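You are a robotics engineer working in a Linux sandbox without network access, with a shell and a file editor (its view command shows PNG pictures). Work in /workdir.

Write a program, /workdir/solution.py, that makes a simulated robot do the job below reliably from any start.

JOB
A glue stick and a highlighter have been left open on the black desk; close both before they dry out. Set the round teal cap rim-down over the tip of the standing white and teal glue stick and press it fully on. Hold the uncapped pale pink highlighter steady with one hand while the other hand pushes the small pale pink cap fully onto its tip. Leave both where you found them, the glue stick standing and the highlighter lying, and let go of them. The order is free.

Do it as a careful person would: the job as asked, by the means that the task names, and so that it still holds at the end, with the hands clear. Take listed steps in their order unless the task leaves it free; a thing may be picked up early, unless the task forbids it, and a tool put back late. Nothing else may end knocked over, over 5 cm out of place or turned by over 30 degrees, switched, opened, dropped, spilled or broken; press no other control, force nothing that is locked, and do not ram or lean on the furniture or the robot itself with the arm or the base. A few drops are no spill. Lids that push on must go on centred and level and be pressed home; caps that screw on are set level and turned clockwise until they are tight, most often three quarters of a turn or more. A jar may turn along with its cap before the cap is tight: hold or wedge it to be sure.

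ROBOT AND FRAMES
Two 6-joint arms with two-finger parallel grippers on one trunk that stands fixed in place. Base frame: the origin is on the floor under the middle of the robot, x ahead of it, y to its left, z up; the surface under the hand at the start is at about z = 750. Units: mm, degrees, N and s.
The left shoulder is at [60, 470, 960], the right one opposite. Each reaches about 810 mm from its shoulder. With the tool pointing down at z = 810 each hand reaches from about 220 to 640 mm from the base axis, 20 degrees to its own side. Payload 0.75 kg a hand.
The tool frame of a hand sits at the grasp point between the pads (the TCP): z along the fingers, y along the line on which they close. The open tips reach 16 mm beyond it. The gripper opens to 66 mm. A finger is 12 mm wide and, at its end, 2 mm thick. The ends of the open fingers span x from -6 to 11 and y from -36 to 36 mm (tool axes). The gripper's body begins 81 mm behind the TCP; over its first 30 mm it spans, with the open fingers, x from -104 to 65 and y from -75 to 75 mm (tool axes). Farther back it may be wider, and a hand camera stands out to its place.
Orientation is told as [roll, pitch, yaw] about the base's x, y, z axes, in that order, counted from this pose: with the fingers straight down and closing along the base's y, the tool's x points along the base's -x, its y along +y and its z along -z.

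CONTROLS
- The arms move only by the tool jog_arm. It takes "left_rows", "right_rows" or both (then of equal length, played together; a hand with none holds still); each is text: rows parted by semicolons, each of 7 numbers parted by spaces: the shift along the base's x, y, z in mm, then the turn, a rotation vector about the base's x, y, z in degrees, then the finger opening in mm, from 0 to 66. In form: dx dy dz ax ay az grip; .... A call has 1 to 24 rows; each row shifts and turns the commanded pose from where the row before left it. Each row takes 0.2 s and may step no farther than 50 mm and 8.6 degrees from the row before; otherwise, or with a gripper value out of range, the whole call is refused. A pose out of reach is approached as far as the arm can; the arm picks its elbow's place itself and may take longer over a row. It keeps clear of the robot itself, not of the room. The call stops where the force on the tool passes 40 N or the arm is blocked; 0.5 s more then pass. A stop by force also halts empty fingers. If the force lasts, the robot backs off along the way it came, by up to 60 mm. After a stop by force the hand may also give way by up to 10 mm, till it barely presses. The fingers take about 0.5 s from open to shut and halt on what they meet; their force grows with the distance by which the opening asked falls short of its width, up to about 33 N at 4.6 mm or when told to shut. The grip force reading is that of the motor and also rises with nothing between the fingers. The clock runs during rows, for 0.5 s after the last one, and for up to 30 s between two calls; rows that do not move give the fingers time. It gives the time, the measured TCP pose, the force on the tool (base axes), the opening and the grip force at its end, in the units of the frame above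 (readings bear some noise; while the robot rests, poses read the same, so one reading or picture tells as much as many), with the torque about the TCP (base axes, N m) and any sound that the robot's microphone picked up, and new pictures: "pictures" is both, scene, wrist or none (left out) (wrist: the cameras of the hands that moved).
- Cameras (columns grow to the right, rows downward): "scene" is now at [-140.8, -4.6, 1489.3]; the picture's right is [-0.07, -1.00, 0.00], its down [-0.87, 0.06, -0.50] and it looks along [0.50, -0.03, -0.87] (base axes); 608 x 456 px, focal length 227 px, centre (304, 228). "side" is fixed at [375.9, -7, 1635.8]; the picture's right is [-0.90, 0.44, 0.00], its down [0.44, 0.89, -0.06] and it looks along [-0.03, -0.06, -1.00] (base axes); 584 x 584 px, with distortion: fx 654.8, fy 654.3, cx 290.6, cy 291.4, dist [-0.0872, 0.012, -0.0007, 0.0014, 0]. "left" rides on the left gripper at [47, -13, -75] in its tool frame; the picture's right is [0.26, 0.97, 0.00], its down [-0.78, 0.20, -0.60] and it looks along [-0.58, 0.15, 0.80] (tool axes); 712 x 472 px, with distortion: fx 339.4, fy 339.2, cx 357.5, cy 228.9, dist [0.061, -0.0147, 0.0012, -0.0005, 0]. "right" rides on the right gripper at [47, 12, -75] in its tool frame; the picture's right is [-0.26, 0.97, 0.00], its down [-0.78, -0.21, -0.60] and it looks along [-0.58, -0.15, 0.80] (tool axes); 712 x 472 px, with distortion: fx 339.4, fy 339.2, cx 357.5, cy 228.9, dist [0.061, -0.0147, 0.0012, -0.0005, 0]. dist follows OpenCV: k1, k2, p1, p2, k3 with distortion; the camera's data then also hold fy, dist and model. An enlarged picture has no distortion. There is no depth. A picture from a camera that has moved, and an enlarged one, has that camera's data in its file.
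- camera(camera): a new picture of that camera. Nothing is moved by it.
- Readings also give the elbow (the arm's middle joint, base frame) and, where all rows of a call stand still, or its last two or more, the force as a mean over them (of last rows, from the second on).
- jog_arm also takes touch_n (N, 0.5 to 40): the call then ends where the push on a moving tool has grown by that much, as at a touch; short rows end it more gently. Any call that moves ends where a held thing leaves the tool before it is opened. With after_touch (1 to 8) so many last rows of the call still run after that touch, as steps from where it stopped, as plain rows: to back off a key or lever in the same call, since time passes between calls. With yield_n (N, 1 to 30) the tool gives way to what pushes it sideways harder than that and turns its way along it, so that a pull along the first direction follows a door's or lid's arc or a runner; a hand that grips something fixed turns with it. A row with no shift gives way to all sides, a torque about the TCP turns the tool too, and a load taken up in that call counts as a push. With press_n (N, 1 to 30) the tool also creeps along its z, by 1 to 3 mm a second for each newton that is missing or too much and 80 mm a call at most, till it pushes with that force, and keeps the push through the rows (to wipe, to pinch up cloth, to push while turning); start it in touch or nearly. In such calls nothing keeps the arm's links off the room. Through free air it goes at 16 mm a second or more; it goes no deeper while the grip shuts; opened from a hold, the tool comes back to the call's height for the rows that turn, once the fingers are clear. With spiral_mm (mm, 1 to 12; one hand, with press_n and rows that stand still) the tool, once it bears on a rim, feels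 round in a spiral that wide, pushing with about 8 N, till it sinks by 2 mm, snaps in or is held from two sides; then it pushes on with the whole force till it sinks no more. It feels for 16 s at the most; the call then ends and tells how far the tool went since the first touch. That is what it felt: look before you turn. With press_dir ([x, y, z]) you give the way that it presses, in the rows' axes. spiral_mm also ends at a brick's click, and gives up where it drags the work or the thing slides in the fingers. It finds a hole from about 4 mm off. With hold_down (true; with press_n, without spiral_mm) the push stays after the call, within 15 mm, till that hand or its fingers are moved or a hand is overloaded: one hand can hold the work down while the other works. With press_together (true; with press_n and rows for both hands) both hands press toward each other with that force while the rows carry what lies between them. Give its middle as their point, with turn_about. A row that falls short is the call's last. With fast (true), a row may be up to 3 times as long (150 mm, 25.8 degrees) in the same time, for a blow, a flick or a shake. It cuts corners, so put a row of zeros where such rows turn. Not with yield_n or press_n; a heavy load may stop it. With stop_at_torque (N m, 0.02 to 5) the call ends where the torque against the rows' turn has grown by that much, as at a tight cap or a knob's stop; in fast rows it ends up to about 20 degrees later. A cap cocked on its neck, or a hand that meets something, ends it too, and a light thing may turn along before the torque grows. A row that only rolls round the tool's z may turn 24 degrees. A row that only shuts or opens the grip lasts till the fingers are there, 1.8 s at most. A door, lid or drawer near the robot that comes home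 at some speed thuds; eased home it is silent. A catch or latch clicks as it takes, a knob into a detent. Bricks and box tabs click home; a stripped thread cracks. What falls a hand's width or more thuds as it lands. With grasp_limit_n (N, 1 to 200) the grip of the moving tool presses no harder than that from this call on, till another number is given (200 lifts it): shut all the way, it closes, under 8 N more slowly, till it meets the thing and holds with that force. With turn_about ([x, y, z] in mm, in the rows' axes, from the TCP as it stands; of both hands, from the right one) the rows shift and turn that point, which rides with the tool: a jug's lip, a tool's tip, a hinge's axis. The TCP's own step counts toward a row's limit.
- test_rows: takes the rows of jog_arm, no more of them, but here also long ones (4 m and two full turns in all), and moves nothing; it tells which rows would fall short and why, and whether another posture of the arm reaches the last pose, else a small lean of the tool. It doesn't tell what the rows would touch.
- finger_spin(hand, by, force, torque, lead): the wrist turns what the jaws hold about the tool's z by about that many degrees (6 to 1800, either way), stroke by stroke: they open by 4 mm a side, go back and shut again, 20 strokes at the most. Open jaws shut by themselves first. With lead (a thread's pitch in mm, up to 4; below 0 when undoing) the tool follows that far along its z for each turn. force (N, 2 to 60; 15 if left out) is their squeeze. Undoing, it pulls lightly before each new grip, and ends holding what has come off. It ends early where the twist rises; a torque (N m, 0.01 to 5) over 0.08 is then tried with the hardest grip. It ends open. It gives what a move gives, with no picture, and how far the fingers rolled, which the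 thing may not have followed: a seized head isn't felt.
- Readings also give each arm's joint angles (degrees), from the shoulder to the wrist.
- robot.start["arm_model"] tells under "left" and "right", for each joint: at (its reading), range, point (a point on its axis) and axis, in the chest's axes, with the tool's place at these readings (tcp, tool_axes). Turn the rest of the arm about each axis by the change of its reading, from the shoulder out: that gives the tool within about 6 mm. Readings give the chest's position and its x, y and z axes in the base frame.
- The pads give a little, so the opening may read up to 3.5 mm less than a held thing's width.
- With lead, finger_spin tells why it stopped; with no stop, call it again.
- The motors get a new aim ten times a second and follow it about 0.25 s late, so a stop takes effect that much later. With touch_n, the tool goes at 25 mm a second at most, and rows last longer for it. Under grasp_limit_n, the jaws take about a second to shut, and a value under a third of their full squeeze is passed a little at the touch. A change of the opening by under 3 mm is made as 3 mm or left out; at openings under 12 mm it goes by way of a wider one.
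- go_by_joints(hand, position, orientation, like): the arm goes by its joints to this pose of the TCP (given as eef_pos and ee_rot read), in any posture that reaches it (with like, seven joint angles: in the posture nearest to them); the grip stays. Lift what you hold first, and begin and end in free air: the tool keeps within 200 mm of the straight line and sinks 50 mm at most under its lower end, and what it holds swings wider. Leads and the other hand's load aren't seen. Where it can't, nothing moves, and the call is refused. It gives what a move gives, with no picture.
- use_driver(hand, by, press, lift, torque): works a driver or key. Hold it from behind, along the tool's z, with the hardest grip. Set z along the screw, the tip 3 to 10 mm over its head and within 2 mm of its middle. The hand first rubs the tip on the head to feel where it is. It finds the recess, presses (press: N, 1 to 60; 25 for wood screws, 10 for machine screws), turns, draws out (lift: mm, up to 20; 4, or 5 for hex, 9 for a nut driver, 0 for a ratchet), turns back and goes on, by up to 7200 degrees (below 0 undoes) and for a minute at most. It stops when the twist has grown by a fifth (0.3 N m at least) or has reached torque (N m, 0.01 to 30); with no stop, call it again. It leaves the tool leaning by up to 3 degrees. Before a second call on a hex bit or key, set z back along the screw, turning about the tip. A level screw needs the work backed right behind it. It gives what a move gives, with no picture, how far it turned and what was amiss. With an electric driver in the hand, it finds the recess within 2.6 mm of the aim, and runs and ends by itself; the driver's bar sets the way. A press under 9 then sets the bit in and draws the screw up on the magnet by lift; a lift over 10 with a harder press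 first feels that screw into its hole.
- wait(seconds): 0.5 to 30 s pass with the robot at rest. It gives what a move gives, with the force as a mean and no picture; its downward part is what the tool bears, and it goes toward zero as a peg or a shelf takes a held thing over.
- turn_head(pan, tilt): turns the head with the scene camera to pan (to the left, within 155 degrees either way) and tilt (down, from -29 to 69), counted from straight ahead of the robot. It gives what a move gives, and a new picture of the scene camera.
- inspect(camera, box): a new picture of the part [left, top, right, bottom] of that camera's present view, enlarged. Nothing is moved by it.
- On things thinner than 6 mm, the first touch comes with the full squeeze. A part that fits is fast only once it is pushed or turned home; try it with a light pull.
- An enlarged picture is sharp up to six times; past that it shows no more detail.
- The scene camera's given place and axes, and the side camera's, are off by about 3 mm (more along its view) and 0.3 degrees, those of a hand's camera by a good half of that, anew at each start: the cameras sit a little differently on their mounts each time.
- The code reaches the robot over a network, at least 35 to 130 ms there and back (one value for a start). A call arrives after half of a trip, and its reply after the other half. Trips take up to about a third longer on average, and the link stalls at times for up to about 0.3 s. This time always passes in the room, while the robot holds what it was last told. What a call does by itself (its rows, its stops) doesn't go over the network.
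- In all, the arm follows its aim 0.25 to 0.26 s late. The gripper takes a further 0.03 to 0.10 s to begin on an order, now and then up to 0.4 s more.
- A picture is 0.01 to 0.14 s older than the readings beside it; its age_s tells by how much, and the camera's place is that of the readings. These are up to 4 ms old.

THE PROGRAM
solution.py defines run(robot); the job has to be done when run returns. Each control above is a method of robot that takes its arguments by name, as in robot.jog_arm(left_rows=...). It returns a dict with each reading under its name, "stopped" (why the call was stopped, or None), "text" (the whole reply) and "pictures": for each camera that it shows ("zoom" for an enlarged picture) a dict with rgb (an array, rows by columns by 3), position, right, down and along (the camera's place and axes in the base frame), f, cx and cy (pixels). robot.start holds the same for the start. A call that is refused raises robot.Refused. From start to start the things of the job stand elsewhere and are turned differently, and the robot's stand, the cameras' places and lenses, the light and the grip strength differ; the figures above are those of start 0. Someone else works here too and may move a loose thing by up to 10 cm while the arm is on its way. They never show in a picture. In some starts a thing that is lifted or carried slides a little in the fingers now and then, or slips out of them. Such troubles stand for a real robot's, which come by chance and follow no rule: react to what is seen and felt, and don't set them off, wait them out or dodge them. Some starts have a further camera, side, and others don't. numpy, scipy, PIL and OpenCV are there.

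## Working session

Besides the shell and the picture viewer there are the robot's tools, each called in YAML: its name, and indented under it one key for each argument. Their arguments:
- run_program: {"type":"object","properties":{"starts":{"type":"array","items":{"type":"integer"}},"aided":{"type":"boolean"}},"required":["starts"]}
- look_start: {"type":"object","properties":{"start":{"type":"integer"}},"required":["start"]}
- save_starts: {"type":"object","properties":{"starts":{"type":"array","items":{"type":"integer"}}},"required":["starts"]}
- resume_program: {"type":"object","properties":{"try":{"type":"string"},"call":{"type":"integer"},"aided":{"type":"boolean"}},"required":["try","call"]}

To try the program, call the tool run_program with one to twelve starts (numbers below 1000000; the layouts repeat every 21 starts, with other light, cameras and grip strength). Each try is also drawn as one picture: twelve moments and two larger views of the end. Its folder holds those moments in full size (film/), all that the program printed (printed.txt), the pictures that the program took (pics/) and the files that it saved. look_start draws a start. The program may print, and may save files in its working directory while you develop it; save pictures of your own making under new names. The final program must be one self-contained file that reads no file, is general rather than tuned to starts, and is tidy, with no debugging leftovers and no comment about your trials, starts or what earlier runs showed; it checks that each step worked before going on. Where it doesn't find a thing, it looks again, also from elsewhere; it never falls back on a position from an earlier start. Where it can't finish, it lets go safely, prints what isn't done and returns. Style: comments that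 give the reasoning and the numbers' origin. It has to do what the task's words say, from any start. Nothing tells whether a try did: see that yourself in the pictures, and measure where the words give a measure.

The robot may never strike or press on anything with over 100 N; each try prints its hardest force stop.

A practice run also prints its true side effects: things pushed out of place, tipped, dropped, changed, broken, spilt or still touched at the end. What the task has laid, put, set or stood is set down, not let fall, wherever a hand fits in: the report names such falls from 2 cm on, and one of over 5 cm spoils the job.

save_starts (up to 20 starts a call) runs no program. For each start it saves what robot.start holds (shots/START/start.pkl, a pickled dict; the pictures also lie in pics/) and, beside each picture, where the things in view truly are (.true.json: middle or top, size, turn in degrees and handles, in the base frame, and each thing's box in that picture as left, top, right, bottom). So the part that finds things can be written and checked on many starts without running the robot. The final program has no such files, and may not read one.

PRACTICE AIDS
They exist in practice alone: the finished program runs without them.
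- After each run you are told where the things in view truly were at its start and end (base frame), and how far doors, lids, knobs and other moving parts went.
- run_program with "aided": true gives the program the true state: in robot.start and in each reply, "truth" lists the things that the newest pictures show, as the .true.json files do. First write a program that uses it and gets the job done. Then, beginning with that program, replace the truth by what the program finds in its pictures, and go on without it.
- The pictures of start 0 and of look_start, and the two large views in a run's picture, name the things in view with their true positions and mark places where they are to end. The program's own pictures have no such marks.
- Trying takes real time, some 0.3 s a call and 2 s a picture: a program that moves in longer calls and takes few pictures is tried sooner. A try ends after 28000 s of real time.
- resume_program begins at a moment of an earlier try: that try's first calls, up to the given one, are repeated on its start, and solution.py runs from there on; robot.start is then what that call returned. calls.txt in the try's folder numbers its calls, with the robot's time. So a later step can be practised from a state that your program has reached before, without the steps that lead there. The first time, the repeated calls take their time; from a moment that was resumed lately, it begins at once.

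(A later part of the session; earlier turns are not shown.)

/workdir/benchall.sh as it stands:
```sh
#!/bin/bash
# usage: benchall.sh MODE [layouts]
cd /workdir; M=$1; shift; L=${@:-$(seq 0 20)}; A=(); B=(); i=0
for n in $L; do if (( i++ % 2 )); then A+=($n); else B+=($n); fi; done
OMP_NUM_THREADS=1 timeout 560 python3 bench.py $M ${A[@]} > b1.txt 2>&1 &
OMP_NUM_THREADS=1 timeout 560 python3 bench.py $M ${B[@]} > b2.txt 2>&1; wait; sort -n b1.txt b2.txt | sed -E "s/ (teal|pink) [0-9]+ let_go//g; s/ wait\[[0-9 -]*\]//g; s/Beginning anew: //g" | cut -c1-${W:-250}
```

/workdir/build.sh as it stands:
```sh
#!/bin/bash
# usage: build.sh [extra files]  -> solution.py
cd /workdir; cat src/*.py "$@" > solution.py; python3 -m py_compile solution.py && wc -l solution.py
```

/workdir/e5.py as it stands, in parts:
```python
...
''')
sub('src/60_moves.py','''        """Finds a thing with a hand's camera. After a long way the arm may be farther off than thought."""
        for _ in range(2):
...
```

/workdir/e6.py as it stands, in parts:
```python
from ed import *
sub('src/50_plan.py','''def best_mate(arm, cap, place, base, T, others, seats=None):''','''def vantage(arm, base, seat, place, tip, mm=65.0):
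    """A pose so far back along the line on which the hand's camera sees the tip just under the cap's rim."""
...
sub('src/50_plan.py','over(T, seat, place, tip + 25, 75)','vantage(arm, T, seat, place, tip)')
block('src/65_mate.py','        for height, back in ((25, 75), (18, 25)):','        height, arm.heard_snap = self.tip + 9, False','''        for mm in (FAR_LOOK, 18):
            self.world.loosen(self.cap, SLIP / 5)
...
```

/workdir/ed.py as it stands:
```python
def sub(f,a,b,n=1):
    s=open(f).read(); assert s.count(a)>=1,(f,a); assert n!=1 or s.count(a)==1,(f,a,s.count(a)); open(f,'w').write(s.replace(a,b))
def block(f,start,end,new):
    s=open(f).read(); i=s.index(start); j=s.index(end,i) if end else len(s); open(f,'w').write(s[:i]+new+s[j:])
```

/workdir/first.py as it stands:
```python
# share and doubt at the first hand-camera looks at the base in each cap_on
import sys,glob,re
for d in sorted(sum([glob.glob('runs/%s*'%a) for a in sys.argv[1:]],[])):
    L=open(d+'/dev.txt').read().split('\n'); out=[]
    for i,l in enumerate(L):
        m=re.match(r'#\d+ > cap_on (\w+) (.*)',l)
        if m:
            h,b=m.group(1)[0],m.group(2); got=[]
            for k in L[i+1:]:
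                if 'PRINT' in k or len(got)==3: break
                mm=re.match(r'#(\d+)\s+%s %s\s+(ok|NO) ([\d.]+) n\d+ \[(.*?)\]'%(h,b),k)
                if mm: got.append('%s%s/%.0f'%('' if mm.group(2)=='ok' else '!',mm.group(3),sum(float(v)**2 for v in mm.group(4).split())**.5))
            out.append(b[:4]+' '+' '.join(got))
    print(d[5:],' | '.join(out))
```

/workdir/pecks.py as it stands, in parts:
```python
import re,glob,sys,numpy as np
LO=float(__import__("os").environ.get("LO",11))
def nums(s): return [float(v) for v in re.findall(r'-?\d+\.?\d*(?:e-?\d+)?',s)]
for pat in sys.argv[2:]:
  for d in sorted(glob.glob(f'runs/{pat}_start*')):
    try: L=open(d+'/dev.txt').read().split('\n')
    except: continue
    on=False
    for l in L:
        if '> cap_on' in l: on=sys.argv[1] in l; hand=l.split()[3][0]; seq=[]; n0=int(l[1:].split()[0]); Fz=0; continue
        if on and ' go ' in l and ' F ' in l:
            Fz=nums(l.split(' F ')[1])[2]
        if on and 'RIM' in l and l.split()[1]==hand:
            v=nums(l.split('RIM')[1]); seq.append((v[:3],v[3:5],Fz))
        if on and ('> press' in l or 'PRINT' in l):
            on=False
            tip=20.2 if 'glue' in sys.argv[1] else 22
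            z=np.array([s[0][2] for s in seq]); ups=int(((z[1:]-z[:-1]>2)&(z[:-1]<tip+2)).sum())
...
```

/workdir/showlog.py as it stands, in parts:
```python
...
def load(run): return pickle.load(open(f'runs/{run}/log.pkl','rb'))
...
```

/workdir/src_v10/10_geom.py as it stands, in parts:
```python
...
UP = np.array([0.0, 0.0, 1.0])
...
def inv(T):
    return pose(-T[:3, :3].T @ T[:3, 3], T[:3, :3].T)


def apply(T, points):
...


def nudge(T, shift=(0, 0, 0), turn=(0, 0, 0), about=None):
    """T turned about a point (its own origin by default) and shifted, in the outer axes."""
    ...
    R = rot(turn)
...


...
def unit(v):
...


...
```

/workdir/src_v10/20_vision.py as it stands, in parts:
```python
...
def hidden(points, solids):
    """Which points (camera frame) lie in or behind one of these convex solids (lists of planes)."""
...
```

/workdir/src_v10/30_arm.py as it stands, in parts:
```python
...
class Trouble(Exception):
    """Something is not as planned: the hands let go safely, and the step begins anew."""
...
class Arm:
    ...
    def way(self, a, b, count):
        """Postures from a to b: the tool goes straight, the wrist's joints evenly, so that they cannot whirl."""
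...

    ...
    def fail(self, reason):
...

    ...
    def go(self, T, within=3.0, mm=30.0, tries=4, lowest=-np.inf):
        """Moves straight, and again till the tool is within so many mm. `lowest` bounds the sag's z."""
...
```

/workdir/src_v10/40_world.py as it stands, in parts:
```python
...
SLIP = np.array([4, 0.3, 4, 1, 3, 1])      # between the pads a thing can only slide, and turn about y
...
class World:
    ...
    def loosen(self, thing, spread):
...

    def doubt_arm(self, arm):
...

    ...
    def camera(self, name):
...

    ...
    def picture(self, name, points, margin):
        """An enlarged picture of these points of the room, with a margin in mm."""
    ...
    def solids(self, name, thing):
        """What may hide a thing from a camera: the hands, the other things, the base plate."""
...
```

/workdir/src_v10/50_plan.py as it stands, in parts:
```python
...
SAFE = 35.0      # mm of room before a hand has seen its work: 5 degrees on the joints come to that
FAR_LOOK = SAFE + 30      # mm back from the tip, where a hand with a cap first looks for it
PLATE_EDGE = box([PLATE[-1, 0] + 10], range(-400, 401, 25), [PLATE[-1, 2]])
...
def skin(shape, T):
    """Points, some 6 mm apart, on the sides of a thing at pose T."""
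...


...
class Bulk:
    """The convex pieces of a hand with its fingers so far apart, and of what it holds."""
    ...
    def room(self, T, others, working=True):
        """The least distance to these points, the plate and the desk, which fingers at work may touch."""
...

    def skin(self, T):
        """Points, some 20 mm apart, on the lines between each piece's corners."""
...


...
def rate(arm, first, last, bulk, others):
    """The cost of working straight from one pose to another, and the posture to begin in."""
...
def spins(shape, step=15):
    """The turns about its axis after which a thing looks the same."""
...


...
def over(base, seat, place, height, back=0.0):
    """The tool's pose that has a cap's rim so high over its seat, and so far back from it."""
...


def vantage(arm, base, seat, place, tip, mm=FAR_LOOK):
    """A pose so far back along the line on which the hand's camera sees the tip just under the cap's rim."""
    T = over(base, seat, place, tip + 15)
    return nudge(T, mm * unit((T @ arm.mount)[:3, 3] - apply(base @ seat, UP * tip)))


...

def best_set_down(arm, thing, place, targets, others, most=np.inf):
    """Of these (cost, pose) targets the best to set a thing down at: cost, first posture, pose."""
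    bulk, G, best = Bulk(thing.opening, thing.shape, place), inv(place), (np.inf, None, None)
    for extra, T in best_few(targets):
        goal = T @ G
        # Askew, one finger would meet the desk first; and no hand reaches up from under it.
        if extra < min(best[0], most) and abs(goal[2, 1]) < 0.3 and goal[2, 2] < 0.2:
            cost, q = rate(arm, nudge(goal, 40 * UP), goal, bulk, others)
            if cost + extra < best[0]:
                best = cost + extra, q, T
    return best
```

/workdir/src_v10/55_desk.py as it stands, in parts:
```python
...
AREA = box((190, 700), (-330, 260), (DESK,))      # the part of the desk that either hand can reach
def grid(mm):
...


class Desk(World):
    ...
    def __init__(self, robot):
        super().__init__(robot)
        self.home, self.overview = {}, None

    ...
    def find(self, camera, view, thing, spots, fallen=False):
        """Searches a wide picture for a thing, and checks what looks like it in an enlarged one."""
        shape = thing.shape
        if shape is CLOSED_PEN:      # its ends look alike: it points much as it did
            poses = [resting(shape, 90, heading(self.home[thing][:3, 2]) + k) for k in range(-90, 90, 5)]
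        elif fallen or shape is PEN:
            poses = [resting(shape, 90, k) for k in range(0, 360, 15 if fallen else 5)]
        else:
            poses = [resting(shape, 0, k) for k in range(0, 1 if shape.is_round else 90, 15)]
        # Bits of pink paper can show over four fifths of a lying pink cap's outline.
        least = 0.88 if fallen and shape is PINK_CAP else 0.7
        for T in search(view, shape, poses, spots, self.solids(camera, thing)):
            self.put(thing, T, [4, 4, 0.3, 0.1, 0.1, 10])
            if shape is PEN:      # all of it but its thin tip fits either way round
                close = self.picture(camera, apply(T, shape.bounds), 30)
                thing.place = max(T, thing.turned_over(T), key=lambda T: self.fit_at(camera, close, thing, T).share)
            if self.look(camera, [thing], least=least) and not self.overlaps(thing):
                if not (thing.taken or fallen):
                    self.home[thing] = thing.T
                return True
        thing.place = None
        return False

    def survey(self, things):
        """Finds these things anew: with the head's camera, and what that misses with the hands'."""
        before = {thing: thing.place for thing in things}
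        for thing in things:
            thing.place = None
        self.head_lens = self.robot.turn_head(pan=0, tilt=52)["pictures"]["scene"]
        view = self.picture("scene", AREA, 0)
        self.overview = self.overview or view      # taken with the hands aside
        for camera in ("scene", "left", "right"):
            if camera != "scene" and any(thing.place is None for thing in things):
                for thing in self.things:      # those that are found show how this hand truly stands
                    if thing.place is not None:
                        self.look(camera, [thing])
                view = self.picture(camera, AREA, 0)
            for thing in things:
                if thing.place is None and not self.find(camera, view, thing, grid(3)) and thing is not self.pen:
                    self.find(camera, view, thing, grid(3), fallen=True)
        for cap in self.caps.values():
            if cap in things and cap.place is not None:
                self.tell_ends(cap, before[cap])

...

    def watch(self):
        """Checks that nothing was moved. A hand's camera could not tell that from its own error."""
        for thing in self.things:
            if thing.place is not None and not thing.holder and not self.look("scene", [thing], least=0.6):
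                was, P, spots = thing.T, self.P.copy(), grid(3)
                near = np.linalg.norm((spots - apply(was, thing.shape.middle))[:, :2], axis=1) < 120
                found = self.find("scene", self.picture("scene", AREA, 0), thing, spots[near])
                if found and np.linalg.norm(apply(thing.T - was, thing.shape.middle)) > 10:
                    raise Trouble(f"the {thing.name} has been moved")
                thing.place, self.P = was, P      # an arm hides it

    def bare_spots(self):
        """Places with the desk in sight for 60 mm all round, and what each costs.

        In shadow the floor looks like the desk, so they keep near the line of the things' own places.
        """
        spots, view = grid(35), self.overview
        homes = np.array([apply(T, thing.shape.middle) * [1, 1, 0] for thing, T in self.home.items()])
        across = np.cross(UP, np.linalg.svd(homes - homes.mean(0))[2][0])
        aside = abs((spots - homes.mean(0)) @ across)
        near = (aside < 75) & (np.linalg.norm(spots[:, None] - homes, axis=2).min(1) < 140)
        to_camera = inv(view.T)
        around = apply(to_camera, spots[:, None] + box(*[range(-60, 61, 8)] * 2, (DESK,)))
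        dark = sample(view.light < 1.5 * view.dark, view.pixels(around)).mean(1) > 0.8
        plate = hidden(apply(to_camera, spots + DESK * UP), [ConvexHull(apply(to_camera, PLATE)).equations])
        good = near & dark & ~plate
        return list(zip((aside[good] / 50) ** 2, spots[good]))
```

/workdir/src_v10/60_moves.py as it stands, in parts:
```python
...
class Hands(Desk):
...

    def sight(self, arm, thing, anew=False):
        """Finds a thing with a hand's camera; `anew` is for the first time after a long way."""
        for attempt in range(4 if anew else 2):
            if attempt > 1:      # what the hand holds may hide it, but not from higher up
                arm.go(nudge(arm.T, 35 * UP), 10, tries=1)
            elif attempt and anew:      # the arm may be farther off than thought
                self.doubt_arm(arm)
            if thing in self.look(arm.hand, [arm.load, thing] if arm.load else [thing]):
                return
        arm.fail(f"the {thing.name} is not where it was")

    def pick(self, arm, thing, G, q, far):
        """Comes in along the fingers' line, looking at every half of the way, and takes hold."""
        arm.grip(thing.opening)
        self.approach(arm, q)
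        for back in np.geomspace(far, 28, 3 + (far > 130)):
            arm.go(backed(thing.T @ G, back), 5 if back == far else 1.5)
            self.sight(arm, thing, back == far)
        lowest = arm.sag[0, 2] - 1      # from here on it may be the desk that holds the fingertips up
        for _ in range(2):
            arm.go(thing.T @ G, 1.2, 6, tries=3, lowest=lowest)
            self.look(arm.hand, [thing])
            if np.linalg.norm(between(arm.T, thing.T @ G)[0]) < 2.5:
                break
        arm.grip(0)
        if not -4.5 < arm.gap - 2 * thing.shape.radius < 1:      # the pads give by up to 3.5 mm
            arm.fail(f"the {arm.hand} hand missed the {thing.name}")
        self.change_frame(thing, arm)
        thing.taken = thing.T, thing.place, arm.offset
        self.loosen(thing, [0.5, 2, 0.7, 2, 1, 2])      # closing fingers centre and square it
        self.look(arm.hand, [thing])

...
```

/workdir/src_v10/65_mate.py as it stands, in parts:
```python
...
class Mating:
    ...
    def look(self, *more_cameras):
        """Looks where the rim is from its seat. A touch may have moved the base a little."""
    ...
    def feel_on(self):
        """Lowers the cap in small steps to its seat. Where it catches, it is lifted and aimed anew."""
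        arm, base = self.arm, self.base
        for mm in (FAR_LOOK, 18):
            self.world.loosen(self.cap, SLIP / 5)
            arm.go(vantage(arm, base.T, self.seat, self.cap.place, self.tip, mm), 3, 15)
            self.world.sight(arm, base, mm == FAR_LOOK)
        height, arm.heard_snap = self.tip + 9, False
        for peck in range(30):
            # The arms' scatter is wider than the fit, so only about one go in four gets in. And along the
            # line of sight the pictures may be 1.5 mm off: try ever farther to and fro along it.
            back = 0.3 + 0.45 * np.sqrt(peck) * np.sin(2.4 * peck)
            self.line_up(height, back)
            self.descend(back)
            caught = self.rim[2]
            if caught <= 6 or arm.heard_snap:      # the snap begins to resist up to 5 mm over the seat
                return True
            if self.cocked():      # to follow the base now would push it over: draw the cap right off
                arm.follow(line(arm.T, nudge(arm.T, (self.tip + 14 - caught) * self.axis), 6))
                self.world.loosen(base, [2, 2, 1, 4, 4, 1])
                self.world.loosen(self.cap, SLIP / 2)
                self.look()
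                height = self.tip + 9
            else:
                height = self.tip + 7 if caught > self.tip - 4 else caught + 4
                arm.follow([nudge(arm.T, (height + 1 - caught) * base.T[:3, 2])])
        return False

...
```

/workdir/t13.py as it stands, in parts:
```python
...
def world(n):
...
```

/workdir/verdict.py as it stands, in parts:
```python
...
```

```bash
cd /workdir && cat > e7.py <<'E'
from ed import *
f='src/55_desk.py'
sub(f,"self.home, self.overview = {}, None","self.home, self.overview, self.alarms = {}, None, []")
sub(f,"""                if not (thing.taken or fallen):
                    self.home[thing] = thing.T
""","")
sub(f,"""            for thing in things:
                if thing.place is None and not self.find(camera, view, thing, grid(3)) and thing is not self.pen:
                    self.find(camera, view, thing, grid(3), fallen=True)
""","""            for thing in [thing for thing in things if thing.place is None]:
                if not self.find(camera, view, thing, grid(3)):
                    if thing is not self.pen:
                        self.find(camera, view, thing, grid(3), fallen=True)
                elif not thing.taken:
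                    self.home[thing] = thing.T
""")
block(f,"    def watch(self):","    def bare_spots(self):",'''    def is_elsewhere(self, thing):
        """Whether the head's camera shows a thing clearly, up to 12 cm from where it is thought to be."""
        was, spots = apply(thing.T, thing.shape.middle), grid(3)
        near = spots[np.linalg.norm((spots - was)[:, :2], axis=1) < 120]
        if not self.find("scene", self.picture("scene", AREA, 0), thing, near):
            return False
        # One edge that shows past a hand fits either side of a thing. And a place that has been
        # reported before is a mistake of this view, or the survey would have put the thing there.
        covered = hidden(skin(thing.shape, inv(self.camera("scene")) @ thing.T), self.solids("scene", thing))
        now = apply(thing.T, thing.shape.middle)
        if covered.mean() > 0.5 or np.linalg.norm(np.vstack([was, *self.alarms]) - now, axis=1).min() < 10:
            return False
        self.alarms.append(now)
        return True

    def watch(self):
        """Checks that nothing was moved. A hand's camera could not tell that from its own error."""
        for thing in self.things:
            if thing.place is not None and not thing.holder and not self.look("scene", [thing], least=0.6):
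                was, P = thing.place, self.P.copy()
                if self.is_elsewhere(thing):
                    raise Trouble(f"the {thing.name} has been moved")
                thing.place, self.P = was, P      # an arm hides it

''')
f='src/50_plan.py'
sub(f,"FAR_LOOK = SAFE + 30      # mm back from the tip, where a hand with a cap first looks for it",
      "FAR_LOOK = SAFE + 50      # mm back from which a hand with a cap first looks for its base: tips stand 22 mm proud")
block(f,"def vantage(","def best_set_down(",'''def vantage(arm, base, seat, place, height, mm):
    """A pose so far back from which the hand's camera sees a base, from this height over its seat down.

    The cap hides the rest: only a band of some 12 degrees lies between its rim and the picture's edge.
    """
    T = over(base, seat, place, height + 15)
    return nudge(T, mm * unit((T @ arm.mount)[:3, 3] - apply(base @ seat, UP * height)))


def best_mate(arm, cap, place, base, T, others, seats=None):
    """Of the ways to bring a cap onto a base at pose T the best: cost, first posture, seat."""
    bulk = Bulk(cap.opening, cap.shape, place)
    seats = [nudge(spin, UP * base.seat) for spin in seats or spins(cap.shape)]
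    return min(((*rate(arm, vantage(arm, T, seat, place, 0, FAR_LOOK), over(T, seat, place, 0), bulk, others), seat)
                for seat in seats), key=lambda option: option[0])


''')
f='src/60_moves.py'
block(f,"    def sight(self","    def pick(self",'''    def step_aside(self, arm):
        """Takes a loaded hand back and to its freer side, so that its camera sees past the load."""
        bulk, others = Bulk(arm.gap, arm.load.shape, arm.load.place), self.others(arm.load, arm=arm)
        back = -unit(arm.T[:3, 2] * [1, 1, 0])
        steps = [nudge(arm.T, 30 * back + mm * np.cross(UP, back)) for mm in (-50, 50)]
        arm.go(max(steps, key=lambda T: bulk.room(T, others)), 10, tries=1)

    def sight(self, arm, thing, anew=False):
        """Finds a thing with a hand's camera; `anew` is for the first time after a long way."""
        for attempt in range(3 if anew and arm.load else 2):
            if attempt == 2:
                self.step_aside(arm)
            elif attempt and anew:      # the arm may be farther off than thought
                self.doubt_arm(arm)
            if thing in self.look(arm.hand, [arm.load, thing] if arm.load else [thing]):
                return
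        arm.fail(f"the {thing.name} is not where it was")

''')
f='src/65_mate.py'
sub(f,"""        for mm in (FAR_LOOK, 18):
            self.world.loosen(self.cap, SLIP / 5)
            arm.go(vantage(arm, base.T, self.seat, self.cap.place, self.tip, mm), 3, 15)
""","""        for height, mm in ((0, FAR_LOOK), (self.tip, 18)):
            self.world.loosen(self.cap, SLIP / 5)
            arm.go(vantage(arm, base.T, self.seat, self.cap.place, height, mm), 3, 15)
""")
sub(f,"""            # The arms' scatter is wider than the fit, so only about one go in four gets in. And along the
            # line of sight the pictures may be 1.5 mm off: try ever farther to and fro along it.
            back = 0.3 + 0.45 * np.sqrt(peck) * np.sin(2.4 * peck)
""","""            # The arms' scatter is wider than the fit, so only about one go in four gets in. And along the
            # line of sight the pictures may be most of a millimetre off: try to and fro along it.
            back = 0.3 + 0.7 * np.sin(2.4 * peck)
""")
E
python3 e7.py && awk 'length>120' src/*.py; ./benchall.sh -
```

```text
0  | l:teal@41 on[494 -74] e66 l:pink@41 r:high@98 on[435 -50] e80 | high 16 pick | top 237 10s 
1  | l:teal@25 on[454 -29] e64 l:pink@33 r:high@98 on[400 -50] e73 | glue 22 pick high 18 pick | top 223 10s 
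2  | r:teal@41 on[569 -66] e82 l:pink@41 r:high@98 on[470 -50] e74 | high 16 pick | top 238 10s 
3  | r:teal@25 on[465 -105] e94 l:pink@41 r:high@98 on[400 -85] e75 | glue 19 pick high 17 pick | top 237 10s 
4  | l:teal@33 on[418 15] e95 r:pink@30 l:pink@33 r:high@98 on[470 -15] e71 | high 15 pick | top 223 37s 
5  | l:teal@25 on[469  8] e72 l:pink@25 r:high@98 on[400 -15] e71 | high 19 travel | top 229 10s 
6  | l:teal@25 on[324 -20] e91 r:pink@30 l:pink@25 r:high@98 on[470 55] e72 | glue 20 lower high 13 pick | top 270 36s 
7  | l:teal@25 on[395 -2] e84 l:pink@25 r:high@98 on[365 -50] e66 | glue 21 pick high 20 travel | top 229 10s 
8  | l:teal@33 on[436 -18] e83 r:pink@30 l:pink@33 r:high@98 on[400 -50] e73 | glue 19 lower high 14 pick | top 224 37s 
9  | l:teal@41 on[530 -21] e72 l:pink@25 r:high@98 on[470 20] e67 | high 19 travel | top 250 10s 
10  | l:teal@25 on[392 38] e94 l:pink@33 r:high@98 on[470 20] e80 | glue 22 pick high 18 pick | top 244 10s 
11  | l:teal@33 on[462 -42] e71 l:pink@25 r:high@98 on[400 -15] e71 | high 17 travel | top 230 10s 
12  | l:teal@25 on[391 69] e101 l:pink@25 r:high@98 on[400 -15] e71 | high 18 travel | top 229 10s 
13  | l:teal@41 on[543 -8] e72 l:pink@41 r:high@98 on[470 -50] e74 | high 15 pick | top 238 10s 
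14  | l:teal@33 on[388 -27] e90 r:pink@45 l:pink@41 r:high@98 on[400 -85] e75 | glue 20 lower high 15 pick | top 217 36s 
15  | r:teal@50 on[447 106] e76 l:pink@25 r:high@98 on[435 55] e83 | high 20 pick glue 7 pick | top 250 78s 
16  | l:teal@25 on[380 45] e98 l:pink@25 r:high@98 on[400 -15] e71 | glue 11 pick high 16 travel | top 229 10s 
17  | l:teal@25 on[355 13] e94 r:pink@30 l:pink@41 r:high@98 on[365 -50] e87 | glue 19 lower high 16 pick | top 216 38s 
18  | l:teal@25 on[375 19] e92 l:pink@33 r:high@98 on[435 -15] e78 | glue 17 pick high 19 pick | top 224 10s 
19  | l:teal@50 on[445 60] e68 l:pink@41 r:high@98 on[435 -50] e80 | glue 16 pick high 16 pick | top 238 10s 
20  | r:teal@41 on[439 67] e80 l:pink@41 r:high@98 on[470 20] e90 | glue 13 pick high 18 pick | top 237 10s 
```

```bash
cd /workdir && SRC=src_v10 ./benchall.sh - 15 16; ./build.sh dev_run.py
```

```text
15  | r:teal@50 on[447 106] e76 l:pink@25 r:high@98 on[435 55] e83 | high 20 pick glue 7 pick | top 256 74s 
16  | l:teal@25 on[380 45] e98 l:pink@25 r:high@98 on[400 -15] e71 | glue 11 pick high 16 travel | top 216 10s 
1756 solution.py
```

```bash
cd /workdir && ls runs | tail -3 && wc -l solution.py && grep -c "def is_elsewhere" solution.py
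```

```text
042_start87
042_start88
042_start89
1756 solution.py
1
```

run_program:
  starts: [86,83,84,99,100,101,102,103]
  aided: true

```text
start 86: the program ran to its end; ended at 210 s after 222 calls; force stops 0; side effects: none; picture: runs/043_start86/film.png
truly, at the start (base frame, mm): glue stick middle [570.0, -66.0, 791.0], turned -123.0 degrees; highlighter middle [364.0, -116.0, 756.0], turned -45.0 degrees; highlighter cap middle [417.0, -106.0, 768.0], turned -135.0 degrees; glue stick cap middle [523.0, 42.0, 767.0], turned -135.0 degrees; review notepad middle [478.0, -340.0, 752.0], turned -134.0 degrees; bead bracelet middle [556.0, -236.0, 755.0], turned -135.0 degrees; flower ruler middle [548.0, -302.0, 751.0], turned -134.0 degrees; chilli sticker sheet middle [402.0, -430.0, 750.0], its own corners [[381.0, -324.0, 750.0], [295.0, -413.0, 751.0], [424.0, -537.0, 750.0], [510.0, -448.0, 750.0]], 100% lying open; reading sticker middle [610.0, -194.0, 750.0], turned -135.0 degrees; bouquet sticker middle [608.0, -277.0, 750.0], turned -135.0 degrees; blossom note pack middle [662.0, -140.0, 751.0], turned -135.0 degrees; tube cap middle [387.0, -492.0, 764.0], turned 42.0 degrees; library card sticker middle [648.0, -239.0, 750.0], turned -135.0 degrees; dark rose sticker middle [576.0, -384.0, 750.0], turned -135.0 degrees; eye patch sachet middle [307.0, -498.0, 754.0], turned -130.0 degrees; cushion sticker middle [547.0, -422.0, 750.0], turned -135.0 degrees
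truly, at the end (base frame, mm): glue stick middle [570.0, -68.0, 791.0], turned -123.0 degrees; highlighter middle [365.0, -115.0, 756.0], turned -45.0 degrees; chilli sticker sheet middle [402.0, -430.0, 750.0], its own corners [[381.0, -324.0, 750.0], [295.0, -413.0, 751.0], [424.0, -537.0, 750.0], [510.0, -448.0, 750.0]], 100% lying open; eye patch sachet middle [307.0, -498.0, 754.0], turned -130.0 degrees; tube cap middle [387.0, -492.0, 764.0], turned 42.0 degrees; review notepad middle [478.0, -340.0, 752.0], turned -134.0 degrees; hand cream tube middle [424.0, -534.0, 760.0], turned 42.0 degrees; flower ruler middle [548.0, -302.0, 751.0], turned -134.0 degrees; face mask sachet middle [251.0, -568.0, 751.0], turned -133.0 degrees; cushion sticker middle [547.0, -422.0, 750.0], turned -135.0 degrees; bead bracelet middle [556.0, -236.0, 755.0], turned -135.0 degrees; lip mask sachet middle [394.0, -584.0, 752.0], turned -134.0 degrees; dark rose sticker middle [576.0, -384.0, 750.0], turned -135.0 degrees; highlighter cap middle [416.0, -64.0, 756.0], turned 133.0 degrees; index tab pack middle [522.0, -556.0, 751.0], turned -136.0 degrees; tweezer arm middle [574.0, -479.0, 754.0], turned to -0.0 degrees (shut 0.0, open 3.0)
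truly, parts that move: tweezer arm turns from 0 (shut) to 3 (open) degrees: -0 at the start, -0 to -0 on the way, -0 at the end
real 363s cpu 58s

start 83: the program ran to its end; ended at 207 s after 223 calls; force stops 0; side effects: none; picture: runs/043_start83/film.png
truly, at the start (base frame, mm): glue stick middle [439.0, 67.0, 791.0], turned 56.0 degrees; highlighter middle [364.0, -116.0, 756.0], turned -45.0 degrees; highlighter cap middle [417.0, -106.0, 768.0], turned -135.0 degrees; glue stick cap middle [523.0, 42.0, 767.0], turned -135.0 degrees; bead bracelet middle [556.0, -236.0, 755.0], turned -135.0 degrees; review notepad middle [478.0, -340.0, 752.0], turned -134.0 degrees; reading sticker middle [610.0, -194.0, 750.0], turned -135.0 degrees; flower ruler middle [548.0, -302.0, 751.0], turned -134.0 degrees; blossom note pack middle [662.0, -140.0, 751.0], turned -135.0 degrees; bouquet sticker middle [608.0, -277.0, 750.0], turned -135.0 degrees; library card sticker middle [648.0, -239.0, 750.0], turned -135.0 degrees; chilli sticker sheet middle [402.0, -430.0, 750.0], its own corners [[381.0, -324.0, 750.0], [295.0, -413.0, 751.0], [424.0, -537.0, 750.0], [510.0, -448.0, 750.0]], 100% lying open
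truly, at the end (base frame, mm): glue stick middle [441.0, 70.0, 791.0], turned 55.0 degrees; highlighter middle [363.0, -117.0, 756.0], turned -45.0 degrees; chilli sticker sheet middle [402.0, -430.0, 750.0], its own corners [[381.0, -324.0, 750.0], [295.0, -413.0, 751.0], [424.0, -537.0, 750.0], [510.0, -448.0, 750.0]], 100% lying open; tube cap middle [387.0, -492.0, 764.0], turned 42.0 degrees; review notepad middle [478.0, -340.0, 752.0], turned -134.0 degrees; eye patch sachet middle [307.0, -498.0, 754.0], turned -130.0 degrees; glue stick cap middle [441.0, 70.0, 830.0], turned -178.0 degrees; hand cream tube middle [424.0, -534.0, 760.0], turned 42.0 degrees; flower ruler middle [548.0, -302.0, 751.0], turned -134.0 degrees; face mask sachet middle [251.0, -568.0, 751.0], turned -133.0 degrees; cushion sticker middle [547.0, -422.0, 750.0], turned -135.0 degrees; bead bracelet middle [556.0, -236.0, 755.0], turned -135.0 degrees; dark rose sticker middle [576.0, -384.0, 750.0], turned -135.0 degrees; lip mask sachet middle [394.0, -584.0, 752.0], turned -134.0 degrees; highlighter cap middle [414.0, -66.0, 756.0], turned 132.0 degrees; bouquet sticker middle [608.0, -277.0, 750.0], turned -135.0 degrees
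truly, parts that move: ink pad lid turns from 0 (shut) to 180 (open) degrees: 180 at the start, 180 to 180 on the way, 180 at the end
real 358s cpu 52s

start 84: the program ran to its end; ended at 226 s after 256 calls; force stops 0; side effects: none; picture: runs/043_start84/film.png
truly, at the start (base frame, mm): glue stick middle [494.0, -74.0, 791.0], turned 92.0 degrees; highlighter middle [364.0, -116.0, 756.0], turned -45.0 degrees; glue stick cap middle [523.0, 42.0, 767.0], turned -135.0 degrees; highlighter cap middle [417.0, -106.0, 768.0], turned -135.0 degrees; review notepad middle [478.0, -340.0, 752.0], turned -134.0 degrees; bead bracelet middle [556.0, -236.0, 755.0], turned -135.0 degrees; flower ruler middle [548.0, -302.0, 751.0], turned -134.0 degrees; chilli sticker sheet middle [402.0, -430.0, 750.0], its own corners [[381.0, -324.0, 750.0], [295.0, -413.0, 751.0], [424.0, -537.0, 750.0], [510.0, -448.0, 750.0]], 100% lying open; bouquet sticker middle [608.0, -277.0, 750.0], turned -135.0 degrees; reading sticker middle [610.0, -194.0, 750.0], turned -135.0 degrees; tube cap middle [387.0, -492.0, 764.0], turned 42.0 degrees; dark rose sticker middle [576.0, -384.0, 750.0], turned -135.0 degrees; cushion sticker middle [547.0, -422.0, 750.0], turned -135.0 degrees; library card sticker middle [648.0, -239.0, 750.0], turned -135.0 degrees; eye patch sachet middle [307.0, -498.0, 754.0], turned -130.0 degrees; hand cream tube middle [424.0, -534.0, 760.0], turned 42.0 degrees
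truly, at the end (base frame, mm): glue stick middle [494.0, -73.0, 791.0], turned 91.0 degrees; highlighter middle [362.0, -117.0, 756.0], turned -46.0 degrees; chilli sticker sheet middle [402.0, -430.0, 750.0], its own corners [[381.0, -324.0, 750.0], [295.0, -413.0, 751.0], [424.0, -537.0, 750.0], [510.0, -448.0, 750.0]], 100% lying open; tube cap middle [387.0, -492.0, 764.0], turned 42.0 degrees; review notepad middle [478.0, -340.0, 752.0], turned -134.0 degrees; eye patch sachet middle [307.0, -498.0, 754.0], turned -130.0 degrees; hand cream tube middle [424.0, -534.0, 760.0], turned 42.0 degrees; flower ruler middle [548.0, -302.0, 751.0], turned -134.0 degrees; face mask sachet middle [251.0, -568.0, 751.0], turned -133.0 degrees; glue stick cap middle [494.0, -73.0, 830.0], turned -172.0 degrees; cushion sticker middle [547.0, -422.0, 750.0], turned -135.0 degrees; bead bracelet middle [556.0, -236.0, 755.0], turned -135.0 degrees; dark rose sticker middle [576.0, -384.0, 750.0], turned -135.0 degrees; lip mask sachet middle [394.0, -584.0, 752.0], turned -134.0 degrees; highlighter cap middle [413.0, -67.0, 756.0], turned 134.0 degrees; bouquet sticker middle [608.0, -277.0, 750.0], turned -135.0 degrees
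truly, parts that move: tweezer arm turns from 0 (shut) to 3 (open) degrees: -0 at the start, -0 to -0 on the way, -0 at the end; ink pad lid turns from 0 (shut) to 180 (open) degrees: 180 at the start, 180 to 180 on the way, 180 at the end
real 396s cpu 61s

start 99: the program ran to its end; ended at 388 s after 392 calls; force stops 0; side effects: none; picture: runs/043_start99/film.png
truly, at the start (base frame, mm): glue stick middle [449.0, 107.0, 791.0], turned -169.0 degrees; highlighter middle [329.0, -81.0, 756.0], turned -45.0 degrees; glue stick cap middle [488.0, 78.0, 767.0], turned -135.0 degrees; highlighter cap middle [382.0, -71.0, 768.0], turned -135.0 degrees; bead bracelet middle [520.0, -200.0, 755.0], turned -135.0 degrees; review notepad middle [443.0, -305.0, 752.0], turned -134.0 degrees; flower ruler middle [513.0, -266.0, 751.0], turned -134.0 degrees; reading sticker middle [574.0, -158.0, 750.0], turned -135.0 degrees; bouquet sticker middle [573.0, -242.0, 750.0], turned -135.0 degrees; blossom note pack middle [626.0, -105.0, 751.0], turned -135.0 degrees; library card sticker middle [612.0, -203.0, 750.0], turned -135.0 degrees; chilli sticker sheet middle [367.0, -395.0, 750.0], its own corners [[345.0, -289.0, 750.0], [260.0, -377.0, 751.0], [389.0, -502.0, 750.0], [474.0, -413.0, 750.0]], 100% lying open; dark rose sticker middle [540.0, -349.0, 750.0], turned -135.0 degrees; torn sticker middle [684.0, -16.0, 750.0], turned -123.0 degrees; cushion sticker middle [511.0, -387.0, 750.0], turned -135.0 degrees; coffee sticker middle [669.0, -146.0, 751.0], turned -135.0 degrees
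truly, at the end (base frame, mm): glue stick middle [449.0, 108.0, 791.0], turned -170.0 degrees; highlighter middle [328.0, -81.0, 756.0], turned -44.0 degrees; chilli sticker sheet middle [367.0, -395.0, 750.0], its own corners [[345.0, -289.0, 750.0], [260.0, -377.0, 751.0], [389.0, -502.0, 750.0], [474.0, -413.0, 750.0]], 100% lying open; tube cap middle [351.0, -457.0, 764.0], turned 42.0 degrees; eye patch sachet middle [272.0, -463.0, 754.0], turned -130.0 degrees; review notepad middle [443.0, -305.0, 752.0], turned -134.0 degrees; hand cream tube middle [388.0, -499.0, 760.0], turned 42.0 degrees; glue stick cap middle [449.0, 108.0, 830.0], turned -140.0 degrees; cushion sticker middle [511.0, -387.0, 750.0], turned -135.0 degrees; face mask sachet middle [216.0, -533.0, 751.0], turned -133.0 degrees; flower ruler middle [513.0, -266.0, 751.0], turned -134.0 degrees; lip mask sachet middle [359.0, -549.0, 752.0], turned -134.0 degrees; dark rose sticker middle [540.0, -349.0, 750.0], turned -135.0 degrees; bead bracelet middle [520.0, -200.0, 755.0], turned -135.0 degrees; index tab pack middle [487.0, -520.0, 751.0], turned -136.0 degrees; tweezer arm middle [538.0, -443.0, 754.0], turned to -0.0 degrees (shut 0.0, open 3.0)
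truly, parts that move: tweezer arm turns from 0 (shut) to 3 (open) degrees: -0 at the start, -0 to -0 on the way, -0 at the end; ink pad lid turns from 0 (shut) to 180 (open) degrees: 180 at the start, 180 to 180 on the way, 180 at the end
#226 Beginning anew: the highlighter slipped out of the right hand.
real 668s cpu 156s

start 100: the program ran to its end; ended at 269 s after 316 calls; force stops 0; side effects: none; picture: runs/043_start100/film.png
truly, at the start (base frame, mm): glue stick middle [380.0, 44.0, 791.0], turned 20.0 degrees; highlighter middle [329.0, -81.0, 756.0], turned -45.0 degrees; glue stick cap middle [488.0, 78.0, 767.0], turned -135.0 degrees; highlighter cap middle [382.0, -71.0, 768.0], turned -135.0 degrees; bead bracelet middle [520.0, -200.0, 755.0], turned -135.0 degrees; review notepad middle [443.0, -305.0, 752.0], turned -134.0 degrees; reading sticker middle [574.0, -158.0, 750.0], turned -135.0 degrees; flower ruler middle [513.0, -266.0, 751.0], turned -134.0 degrees; blossom note pack middle [626.0, -105.0, 751.0], turned -135.0 degrees; bouquet sticker middle [573.0, -242.0, 750.0], turned -135.0 degrees; library card sticker middle [612.0, -203.0, 750.0], turned -135.0 degrees; chilli sticker sheet middle [367.0, -395.0, 750.0], its own corners [[345.0, -289.0, 750.0], [260.0, -377.0, 751.0], [389.0, -502.0, 750.0], [474.0, -413.0, 750.0]], 100% lying open; torn sticker middle [684.0, -16.0, 750.0], turned -123.0 degrees; dark rose sticker middle [540.0, -349.0, 750.0], turned -135.0 degrees; coffee sticker middle [669.0, -146.0, 751.0], turned -135.0 degrees; cushion sticker middle [511.0, -387.0, 750.0], turned -135.0 degrees
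truly, at the end (base frame, mm): glue stick middle [382.0, 42.0, 791.0], turned 20.0 degrees; highlighter middle [332.0, -77.0, 756.0], turned -45.0 degrees; chilli sticker sheet middle [367.0, -395.0, 750.0], its own corners [[345.0, -289.0, 750.0], [260.0, -377.0, 751.0], [389.0, -502.0, 750.0], [474.0, -413.0, 750.0]], 100% lying open; tube cap middle [351.0, -457.0, 764.0], turned 42.0 degrees; eye patch sachet middle [272.0, -463.0, 754.0], turned -130.0 degrees; review notepad middle [443.0, -305.0, 752.0], turned -134.0 degrees; hand cream tube middle [388.0, -499.0, 760.0], turned 42.0 degrees; cushion sticker middle [511.0, -387.0, 750.0], turned -135.0 degrees; flower ruler middle [513.0, -266.0, 751.0], turned -134.0 degrees; face mask sachet middle [216.0, -533.0, 751.0], turned -133.0 degrees; lip mask sachet middle [359.0, -549.0, 752.0], turned -134.0 degrees; dark rose sticker middle [540.0, -349.0, 750.0], turned -135.0 degrees; glue stick cap middle [382.0, 42.0, 830.0], turned -95.0 degrees; bead bracelet middle [520.0, -200.0, 755.0], turned -135.0 degrees; index tab pack middle [487.0, -520.0, 751.0], turned -136.0 degrees; tweezer arm middle [538.0, -443.0, 754.0], turned to -0.0 degrees (shut 0.0, open 3.0)
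truly, parts that move: tweezer arm turns from 0 (shut) to 3 (open) degrees: -0 at the start, -0 to -0 on the way, -0 at the end
real 461s cpu 70s

start 101: the program ran to its end; ended at 288 s after 288 calls; force stops 0; side effects: none; picture: runs/043_start101/film.png
truly, at the start (base frame, mm): glue stick middle [358.0, 13.0, 791.0], turned 108.0 degrees; highlighter middle [329.0, -81.0, 756.0], turned -45.0 degrees; glue stick cap middle [488.0, 78.0, 767.0], turned -135.0 degrees; highlighter cap middle [382.0, -71.0, 768.0], turned -135.0 degrees; review notepad middle [443.0, -305.0, 752.0], turned -134.0 degrees; bead bracelet middle [520.0, -200.0, 755.0], turned -135.0 degrees; flower ruler middle [513.0, -266.0, 751.0], turned -134.0 degrees; chilli sticker sheet middle [367.0, -395.0, 750.0], its own corners [[345.0, -289.0, 750.0], [260.0, -377.0, 751.0], [389.0, -502.0, 750.0], [474.0, -413.0, 750.0]], 100% lying open
truly, at the end (base frame, mm): glue stick middle [358.0, 13.0, 791.0], turned 109.0 degrees; highlighter middle [331.0, -79.0, 756.0], turned -45.0 degrees; chilli sticker sheet middle [367.0, -395.0, 750.0], its own corners [[345.0, -289.0, 750.0], [260.0, -377.0, 751.0], [389.0, -502.0, 750.0], [474.0, -413.0, 750.0]], 100% lying open; tube cap middle [351.0, -457.0, 764.0], turned 42.0 degrees; eye patch sachet middle [272.0, -463.0, 754.0], turned -130.0 degrees; review notepad middle [443.0, -305.0, 752.0], turned -134.0 degrees; hand cream tube middle [388.0, -499.0, 760.0], turned 42.0 degrees; face mask sachet middle [216.0, -533.0, 751.0], turned -133.0 degrees; cushion sticker middle [511.0, -387.0, 750.0], turned -135.0 degrees; flower ruler middle [513.0, -266.0, 751.0], turned -134.0 degrees; lip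 mask sachet middle [359.0, -549.0, 752.0], turned -134.0 degrees; dark rose sticker middle [540.0, -349.0, 750.0], turned -135.0 degrees; bead bracelet middle [520.0, -200.0, 755.0], turned -135.0 degrees; index tab pack middle [487.0, -520.0, 751.0], turned -136.0 degrees; tweezer arm middle [538.0, -443.0, 754.0], turned to -0.0 degrees (shut 0.0, open 3.0); glue stick cap middle [358.0, 13.0, 830.0], turned -147.0 degrees
truly, parts that move: ink pad lid turns from 0 (shut) to 180 (open) degrees: 180 at the start, 180 to 180 on the way, 180 at the end; tweezer arm turns from 0 (shut) to 3 (open) degrees: -0 at the start, -0 to -0 on the way, -0 at the end
real 492s cpu 98s

start 102: the program ran to its end; ended at 208 s after 245 calls; force stops 0; side effects: none; picture: runs/043_start102/film.png
truly, at the start (base frame, mm): glue stick middle [375.0, 18.0, 791.0], turned -151.0 degrees; highlighter middle [364.0, -116.0, 756.0], turned -45.0 degrees; highlighter cap middle [417.0, -106.0, 768.0], turned -135.0 degrees; glue stick cap middle [523.0, 43.0, 767.0], turned -135.0 degrees; review notepad middle [479.0, -340.0, 752.0], turned -134.0 degrees; bead bracelet middle [556.0, -236.0, 755.0], turned -135.0 degrees; flower ruler middle [548.0, -302.0, 751.0], turned -134.0 degrees; chilli sticker sheet middle [402.0, -430.0, 750.0], its own corners [[381.0, -324.0, 750.0], [295.0, -413.0, 751.0], [424.0, -537.0, 750.0], [510.0, -448.0, 750.0]], 100% lying open; reading sticker middle [610.0, -193.0, 750.0], turned -135.0 degrees; bouquet sticker middle [608.0, -277.0, 750.0], turned -135.0 degrees
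truly, at the end (base frame, mm): glue stick middle [375.0, 20.0, 791.0], turned -150.0 degrees; highlighter middle [364.0, -116.0, 756.0], turned -45.0 degrees; chilli sticker sheet middle [402.0, -430.0, 750.0], its own corners [[381.0, -324.0, 750.0], [295.0, -413.0, 751.0], [424.0, -537.0, 750.0], [510.0, -448.0, 750.0]], 100% lying open; tube cap middle [387.0, -492.0, 764.0], turned 42.0 degrees; eye patch sachet middle [307.0, -498.0, 754.0], turned -130.0 degrees; review notepad middle [479.0, -340.0, 752.0], turned -134.0 degrees; hand cream tube middle [424.0, -534.0, 760.0], turned 42.0 degrees; flower ruler middle [548.0, -302.0, 751.0], turned -134.0 degrees; face mask sachet middle [251.0, -568.0, 751.0], turned -133.0 degrees; cushion sticker middle [547.0, -422.0, 750.0], turned -135.0 degrees; glue stick cap middle [375.0, 20.0, 830.0], turned -148.0 degrees; bead bracelet middle [556.0, -236.0, 755.0], turned -135.0 degrees; lip mask sachet middle [394.0, -584.0, 752.0], turned -134.0 degrees; dark rose sticker middle [576.0, -384.0, 750.0], turned -135.0 degrees; highlighter cap middle [415.0, -66.0, 756.0], turned 135.0 degrees; index tab pack middle [522.0, -556.0, 751.0], turned -136.0 degrees
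real 368s cpu 51s

start 103: the program ran to its end; ended at 193 s after 206 calls; force stops 0; side effects: none; picture: runs/043_start103/film.png
truly, at the start (base frame, mm): glue stick middle [445.0, 59.0, 791.0], turned -36.0 degrees; highlighter middle [364.0, -116.0, 756.0], turned -45.0 degrees; highlighter cap middle [417.0, -106.0, 768.0], turned -135.0 degrees; glue stick cap middle [523.0, 42.0, 767.0], turned -135.0 degrees; review notepad middle [478.0, -340.0, 752.0], turned -134.0 degrees; bead bracelet middle [556.0, -236.0, 755.0], turned -135.0 degrees; flower ruler middle [548.0, -302.0, 751.0], turned -134.0 degrees; chilli sticker sheet middle [402.0, -430.0, 750.0], its own corners [[381.0, -324.0, 750.0], [295.0, -413.0, 751.0], [424.0, -537.0, 750.0], [510.0, -448.0, 750.0]], 100% lying open; reading sticker middle [610.0, -194.0, 750.0], turned -135.0 degrees; bouquet sticker middle [608.0, -277.0, 750.0], turned -135.0 degrees; blossom note pack middle [662.0, -140.0, 751.0], turned -135.0 degrees; tube cap middle [387.0, -492.0, 764.0], turned 42.0 degrees
truly, at the end (base frame, mm): glue stick middle [444.0, 59.0, 791.0], turned -36.0 degrees; highlighter middle [365.0, -114.0, 756.0], turned -45.0 degrees; chilli sticker sheet middle [402.0, -430.0, 750.0], its own corners [[381.0, -324.0, 750.0], [295.0, -413.0, 751.0], [424.0, -537.0, 750.0], [510.0, -448.0, 750.0]], 100% lying open; eye patch sachet middle [307.0, -498.0, 754.0], turned -130.0 degrees; tube cap middle [387.0, -492.0, 764.0], turned 42.0 degrees; review notepad middle [478.0, -340.0, 752.0], turned -134.0 degrees; hand cream tube middle [424.0, -534.0, 760.0], turned 42.0 degrees; face mask sachet middle [251.0, -568.0, 751.0], turned -133.0 degrees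; glue stick cap middle [444.0, 59.0, 830.0], turned -171.0 degrees; flower ruler middle [548.0, -302.0, 751.0], turned -134.0 degrees; cushion sticker middle [547.0, -422.0, 750.0], turned -135.0 degrees; lip mask sachet middle [394.0, -584.0, 752.0], turned -134.0 degrees; bead bracelet middle [556.0, -236.0, 755.0], turned -135.0 degrees; dark rose sticker middle [576.0, -384.0, 750.0], turned -135.0 degrees; highlighter cap middle [416.0, -64.0, 756.0], turned 133.0 degrees; index tab pack middle [522.0, -556.0, 751.0], turned -136.0 degrees
truly, parts that move: tweezer arm turns from 0 (shut) to 3 (open) degrees: -0 at the start, -0 to -0 on the way, -0 at the end; ink pad lid turns from 0 (shut) to 180 (open) degrees: 180 at the start, 180 to 180 on the way, 180 at the end
real 329s cpu 49s
```

```bash
cd /workdir && python3 verdict.py 043; python3 first.py 043; python3 pk.py 043; python3 pecks.py highl 043; grep -h "!!" runs/043_*/dev.txt | sort | awk '{print $3,$4,$5,$6}' | sort | uniq -c
```

```text
043_start100 n 316 glue cap [ 0.  0. 39.] @ 316 pen cap 71.4 @ 311 moved 3 5 worst tilt 2 snaps [160, 283] []
043_start101 n 287 glue cap [ 0.  0. 39.] @ 287 pen cap 72.1 @ 282 moved 0 3 worst tilt 2 snaps [93, 255] []
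043_start102 n 245 glue cap [ 0.  0. 39.] @ 245 pen cap 71.4 @ 245 moved 2 0 worst tilt 3 snaps [101, 213] []
043_start103 n 206 glue cap [ 0.  0. 39.] @ 206 pen cap 71.4 @ 206 moved 1 2 worst tilt 2 snaps [80, 176] []
043_start83 n 223 glue cap [ 0.  0. 39.] @ 223 pen cap 72.1 @ 223 moved 4 1 worst tilt 2 snaps [89, 192] []
043_start84 n 256 glue cap [ 0.  0. 39.] @ 256 pen cap 71.4 @ 256 moved 1 2 worst tilt 2 snaps [113, 227] []
043_start86 n 222 glue cap [ 0.  0. 39.] @ 217 pen cap 72.1 @ 222 moved 2 1 worst tilt 2 snaps [87, 190] []
043_start99 n 392 glue cap [ 0.  0. 39.] @ 392 pen cap 71.4 @ 387 moved 1 1 worst tilt 2 snaps [170, 363] []
043_start100 glue 0.77/5 0.96/1 0.95/0 | high 0.92/5 0.90/7 0.91/3
043_start101 glue 0.89/4 0.95/1 0.94/0 | high 0.67/9 0.83/3 0.80/1
043_start102 glue 0.88/3 0.96/1 0.96/1 | high 0.96/7 0.97/5 0.97/1
043_start103 glue 0.93/2 0.93/1 0.90/1 | high 0.95/4 0.93/1 0.95/1
043_start83 glue 0.87/23 0.77/2 0.79/1 | high 0.92/3 0.94/5 0.92/2
043_start84 glue 0.81/12 0.87/2 0.89/1 | high 0.81/8 0.95/3 0.91/3
043_start86 glue 0.94/1 0.93/1 0.92/0 | high 0.84/4 0.85/4 0.86/2
043_start99 glue 0.93/1 0.91/1 0.85/1 | high 0.95/3 0.93/5 0.97/2
5 goes 0.4
[2, 3]
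go 0 1 2 p 0.00 mean [-1.08 -0.38] sd [0.01 0.4 ]
go 1 2 2 p 0.50 mean [-0.95  0.1 ] sd [0.22 0.17]
go 2 4 1 p 1.00 mean [-0.62 -0.06] sd [0. 0.]
go 4 8 0 p nan mean [nan nan] sd [nan nan]
go 8 16 0 p nan mean [nan nan] sd [nan nan]
go 16 99 0 p nan mean [nan nan] sd [nan nan]
rows forward [-9, -2.25, -1.5, -0.75, 0, 0.75, 1.5, 9] cols lateral [-9, -1, -0.4, 0.4, 1, 9]
-9.00   0/0     0/0     0/0     0/0     0/0  
-2.25   0/0     0/0     0/0     0/0     0/0  
-1.50   0/0     0/1     1/2     0/0     0/0  
-0.75   0/0     0/0     1/2     0/0     0/0  
 0.00   0/0     0/0     0/0     0/0     0/0  
 0.75   0/0     0/0     0/0     0/0     0/0  
 1.50   0/0     0/0     0/0     0/0     0/0  
entered at once 1 after a stay 1
043_start100 l calls 45 lifts 1 OK (1.2 2.8 20.1) (1.2 -0.1 23.6) (-0.2 1.2 17.7)
043_start101 l calls 33 lifts 0 OK (0.0 0.5 20.4) (-1.0 2.0 14.5)
043_start102 l calls 32 lifts 0 OK (1.7 0.6 22.0) (0.2 2.2 16.8) (-0.4 1.8 14.1) (-0.4 -1.3 14.0)
043_start103 l calls 25 lifts 0 OK (1.0 -1.3 23.5) (-0.2 -0.6 20.1) (-0.1 1.8 15.4)
043_start83 l calls 29 lifts 0 OK (0.4 -1.0 21.6) (-0.2 1.1 17.7)
043_start84 l calls 37 lifts 0 OK (0.6 1.1 21.3) (-0.3 2.3 14.9)
043_start86 l calls 34 lifts 0 OK (-0.5 -0.1 21.8) (0.5 -0.4 18.0) (0.8 1.8 11.8)
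043_start99 l calls 36 lifts 0 OK (-0.1 -0.4 23.6) (0.4 2.1 16.9) (0.4 1.7 12.2)
      1 None stopped in row
     16 snap None  /workdir/pk.py:33: RuntimeWarning: Mean of empty slice.
  X=R[(R[:,0]>=a)&(R[:,0]<b)]; print('go',a,b,len(X),'p %.2f'%X[:,3].mean(),'mean',X[:,1:3].mean(0),'sd',X[:,1:3].std(0))
numpy/_core/_methods.py:144: RuntimeWarning: invalid value encountered in scalar divide
  ret = ret.dtype.type(ret / rcount)
numpy/_core/_methods.py:136: RuntimeWarning: invalid value encountered in divide
  ret = um.true_divide(
numpy/_core/_methods.py:222: RuntimeWarning: Degrees of freedom <= 0 for slice
  ret = _var(a, axis=axis, dtype=dtype, out=out, ddof=ddof,
numpy/_core/_methods.py:180: RuntimeWarning: invalid value encountered in divide
  arrmean = um.true_divide(arrmean, div, out=arrmean,
numpy/_core/_methods.py:211: RuntimeWarning: invalid value encountered in divide
  ret = um.true_divide(
```

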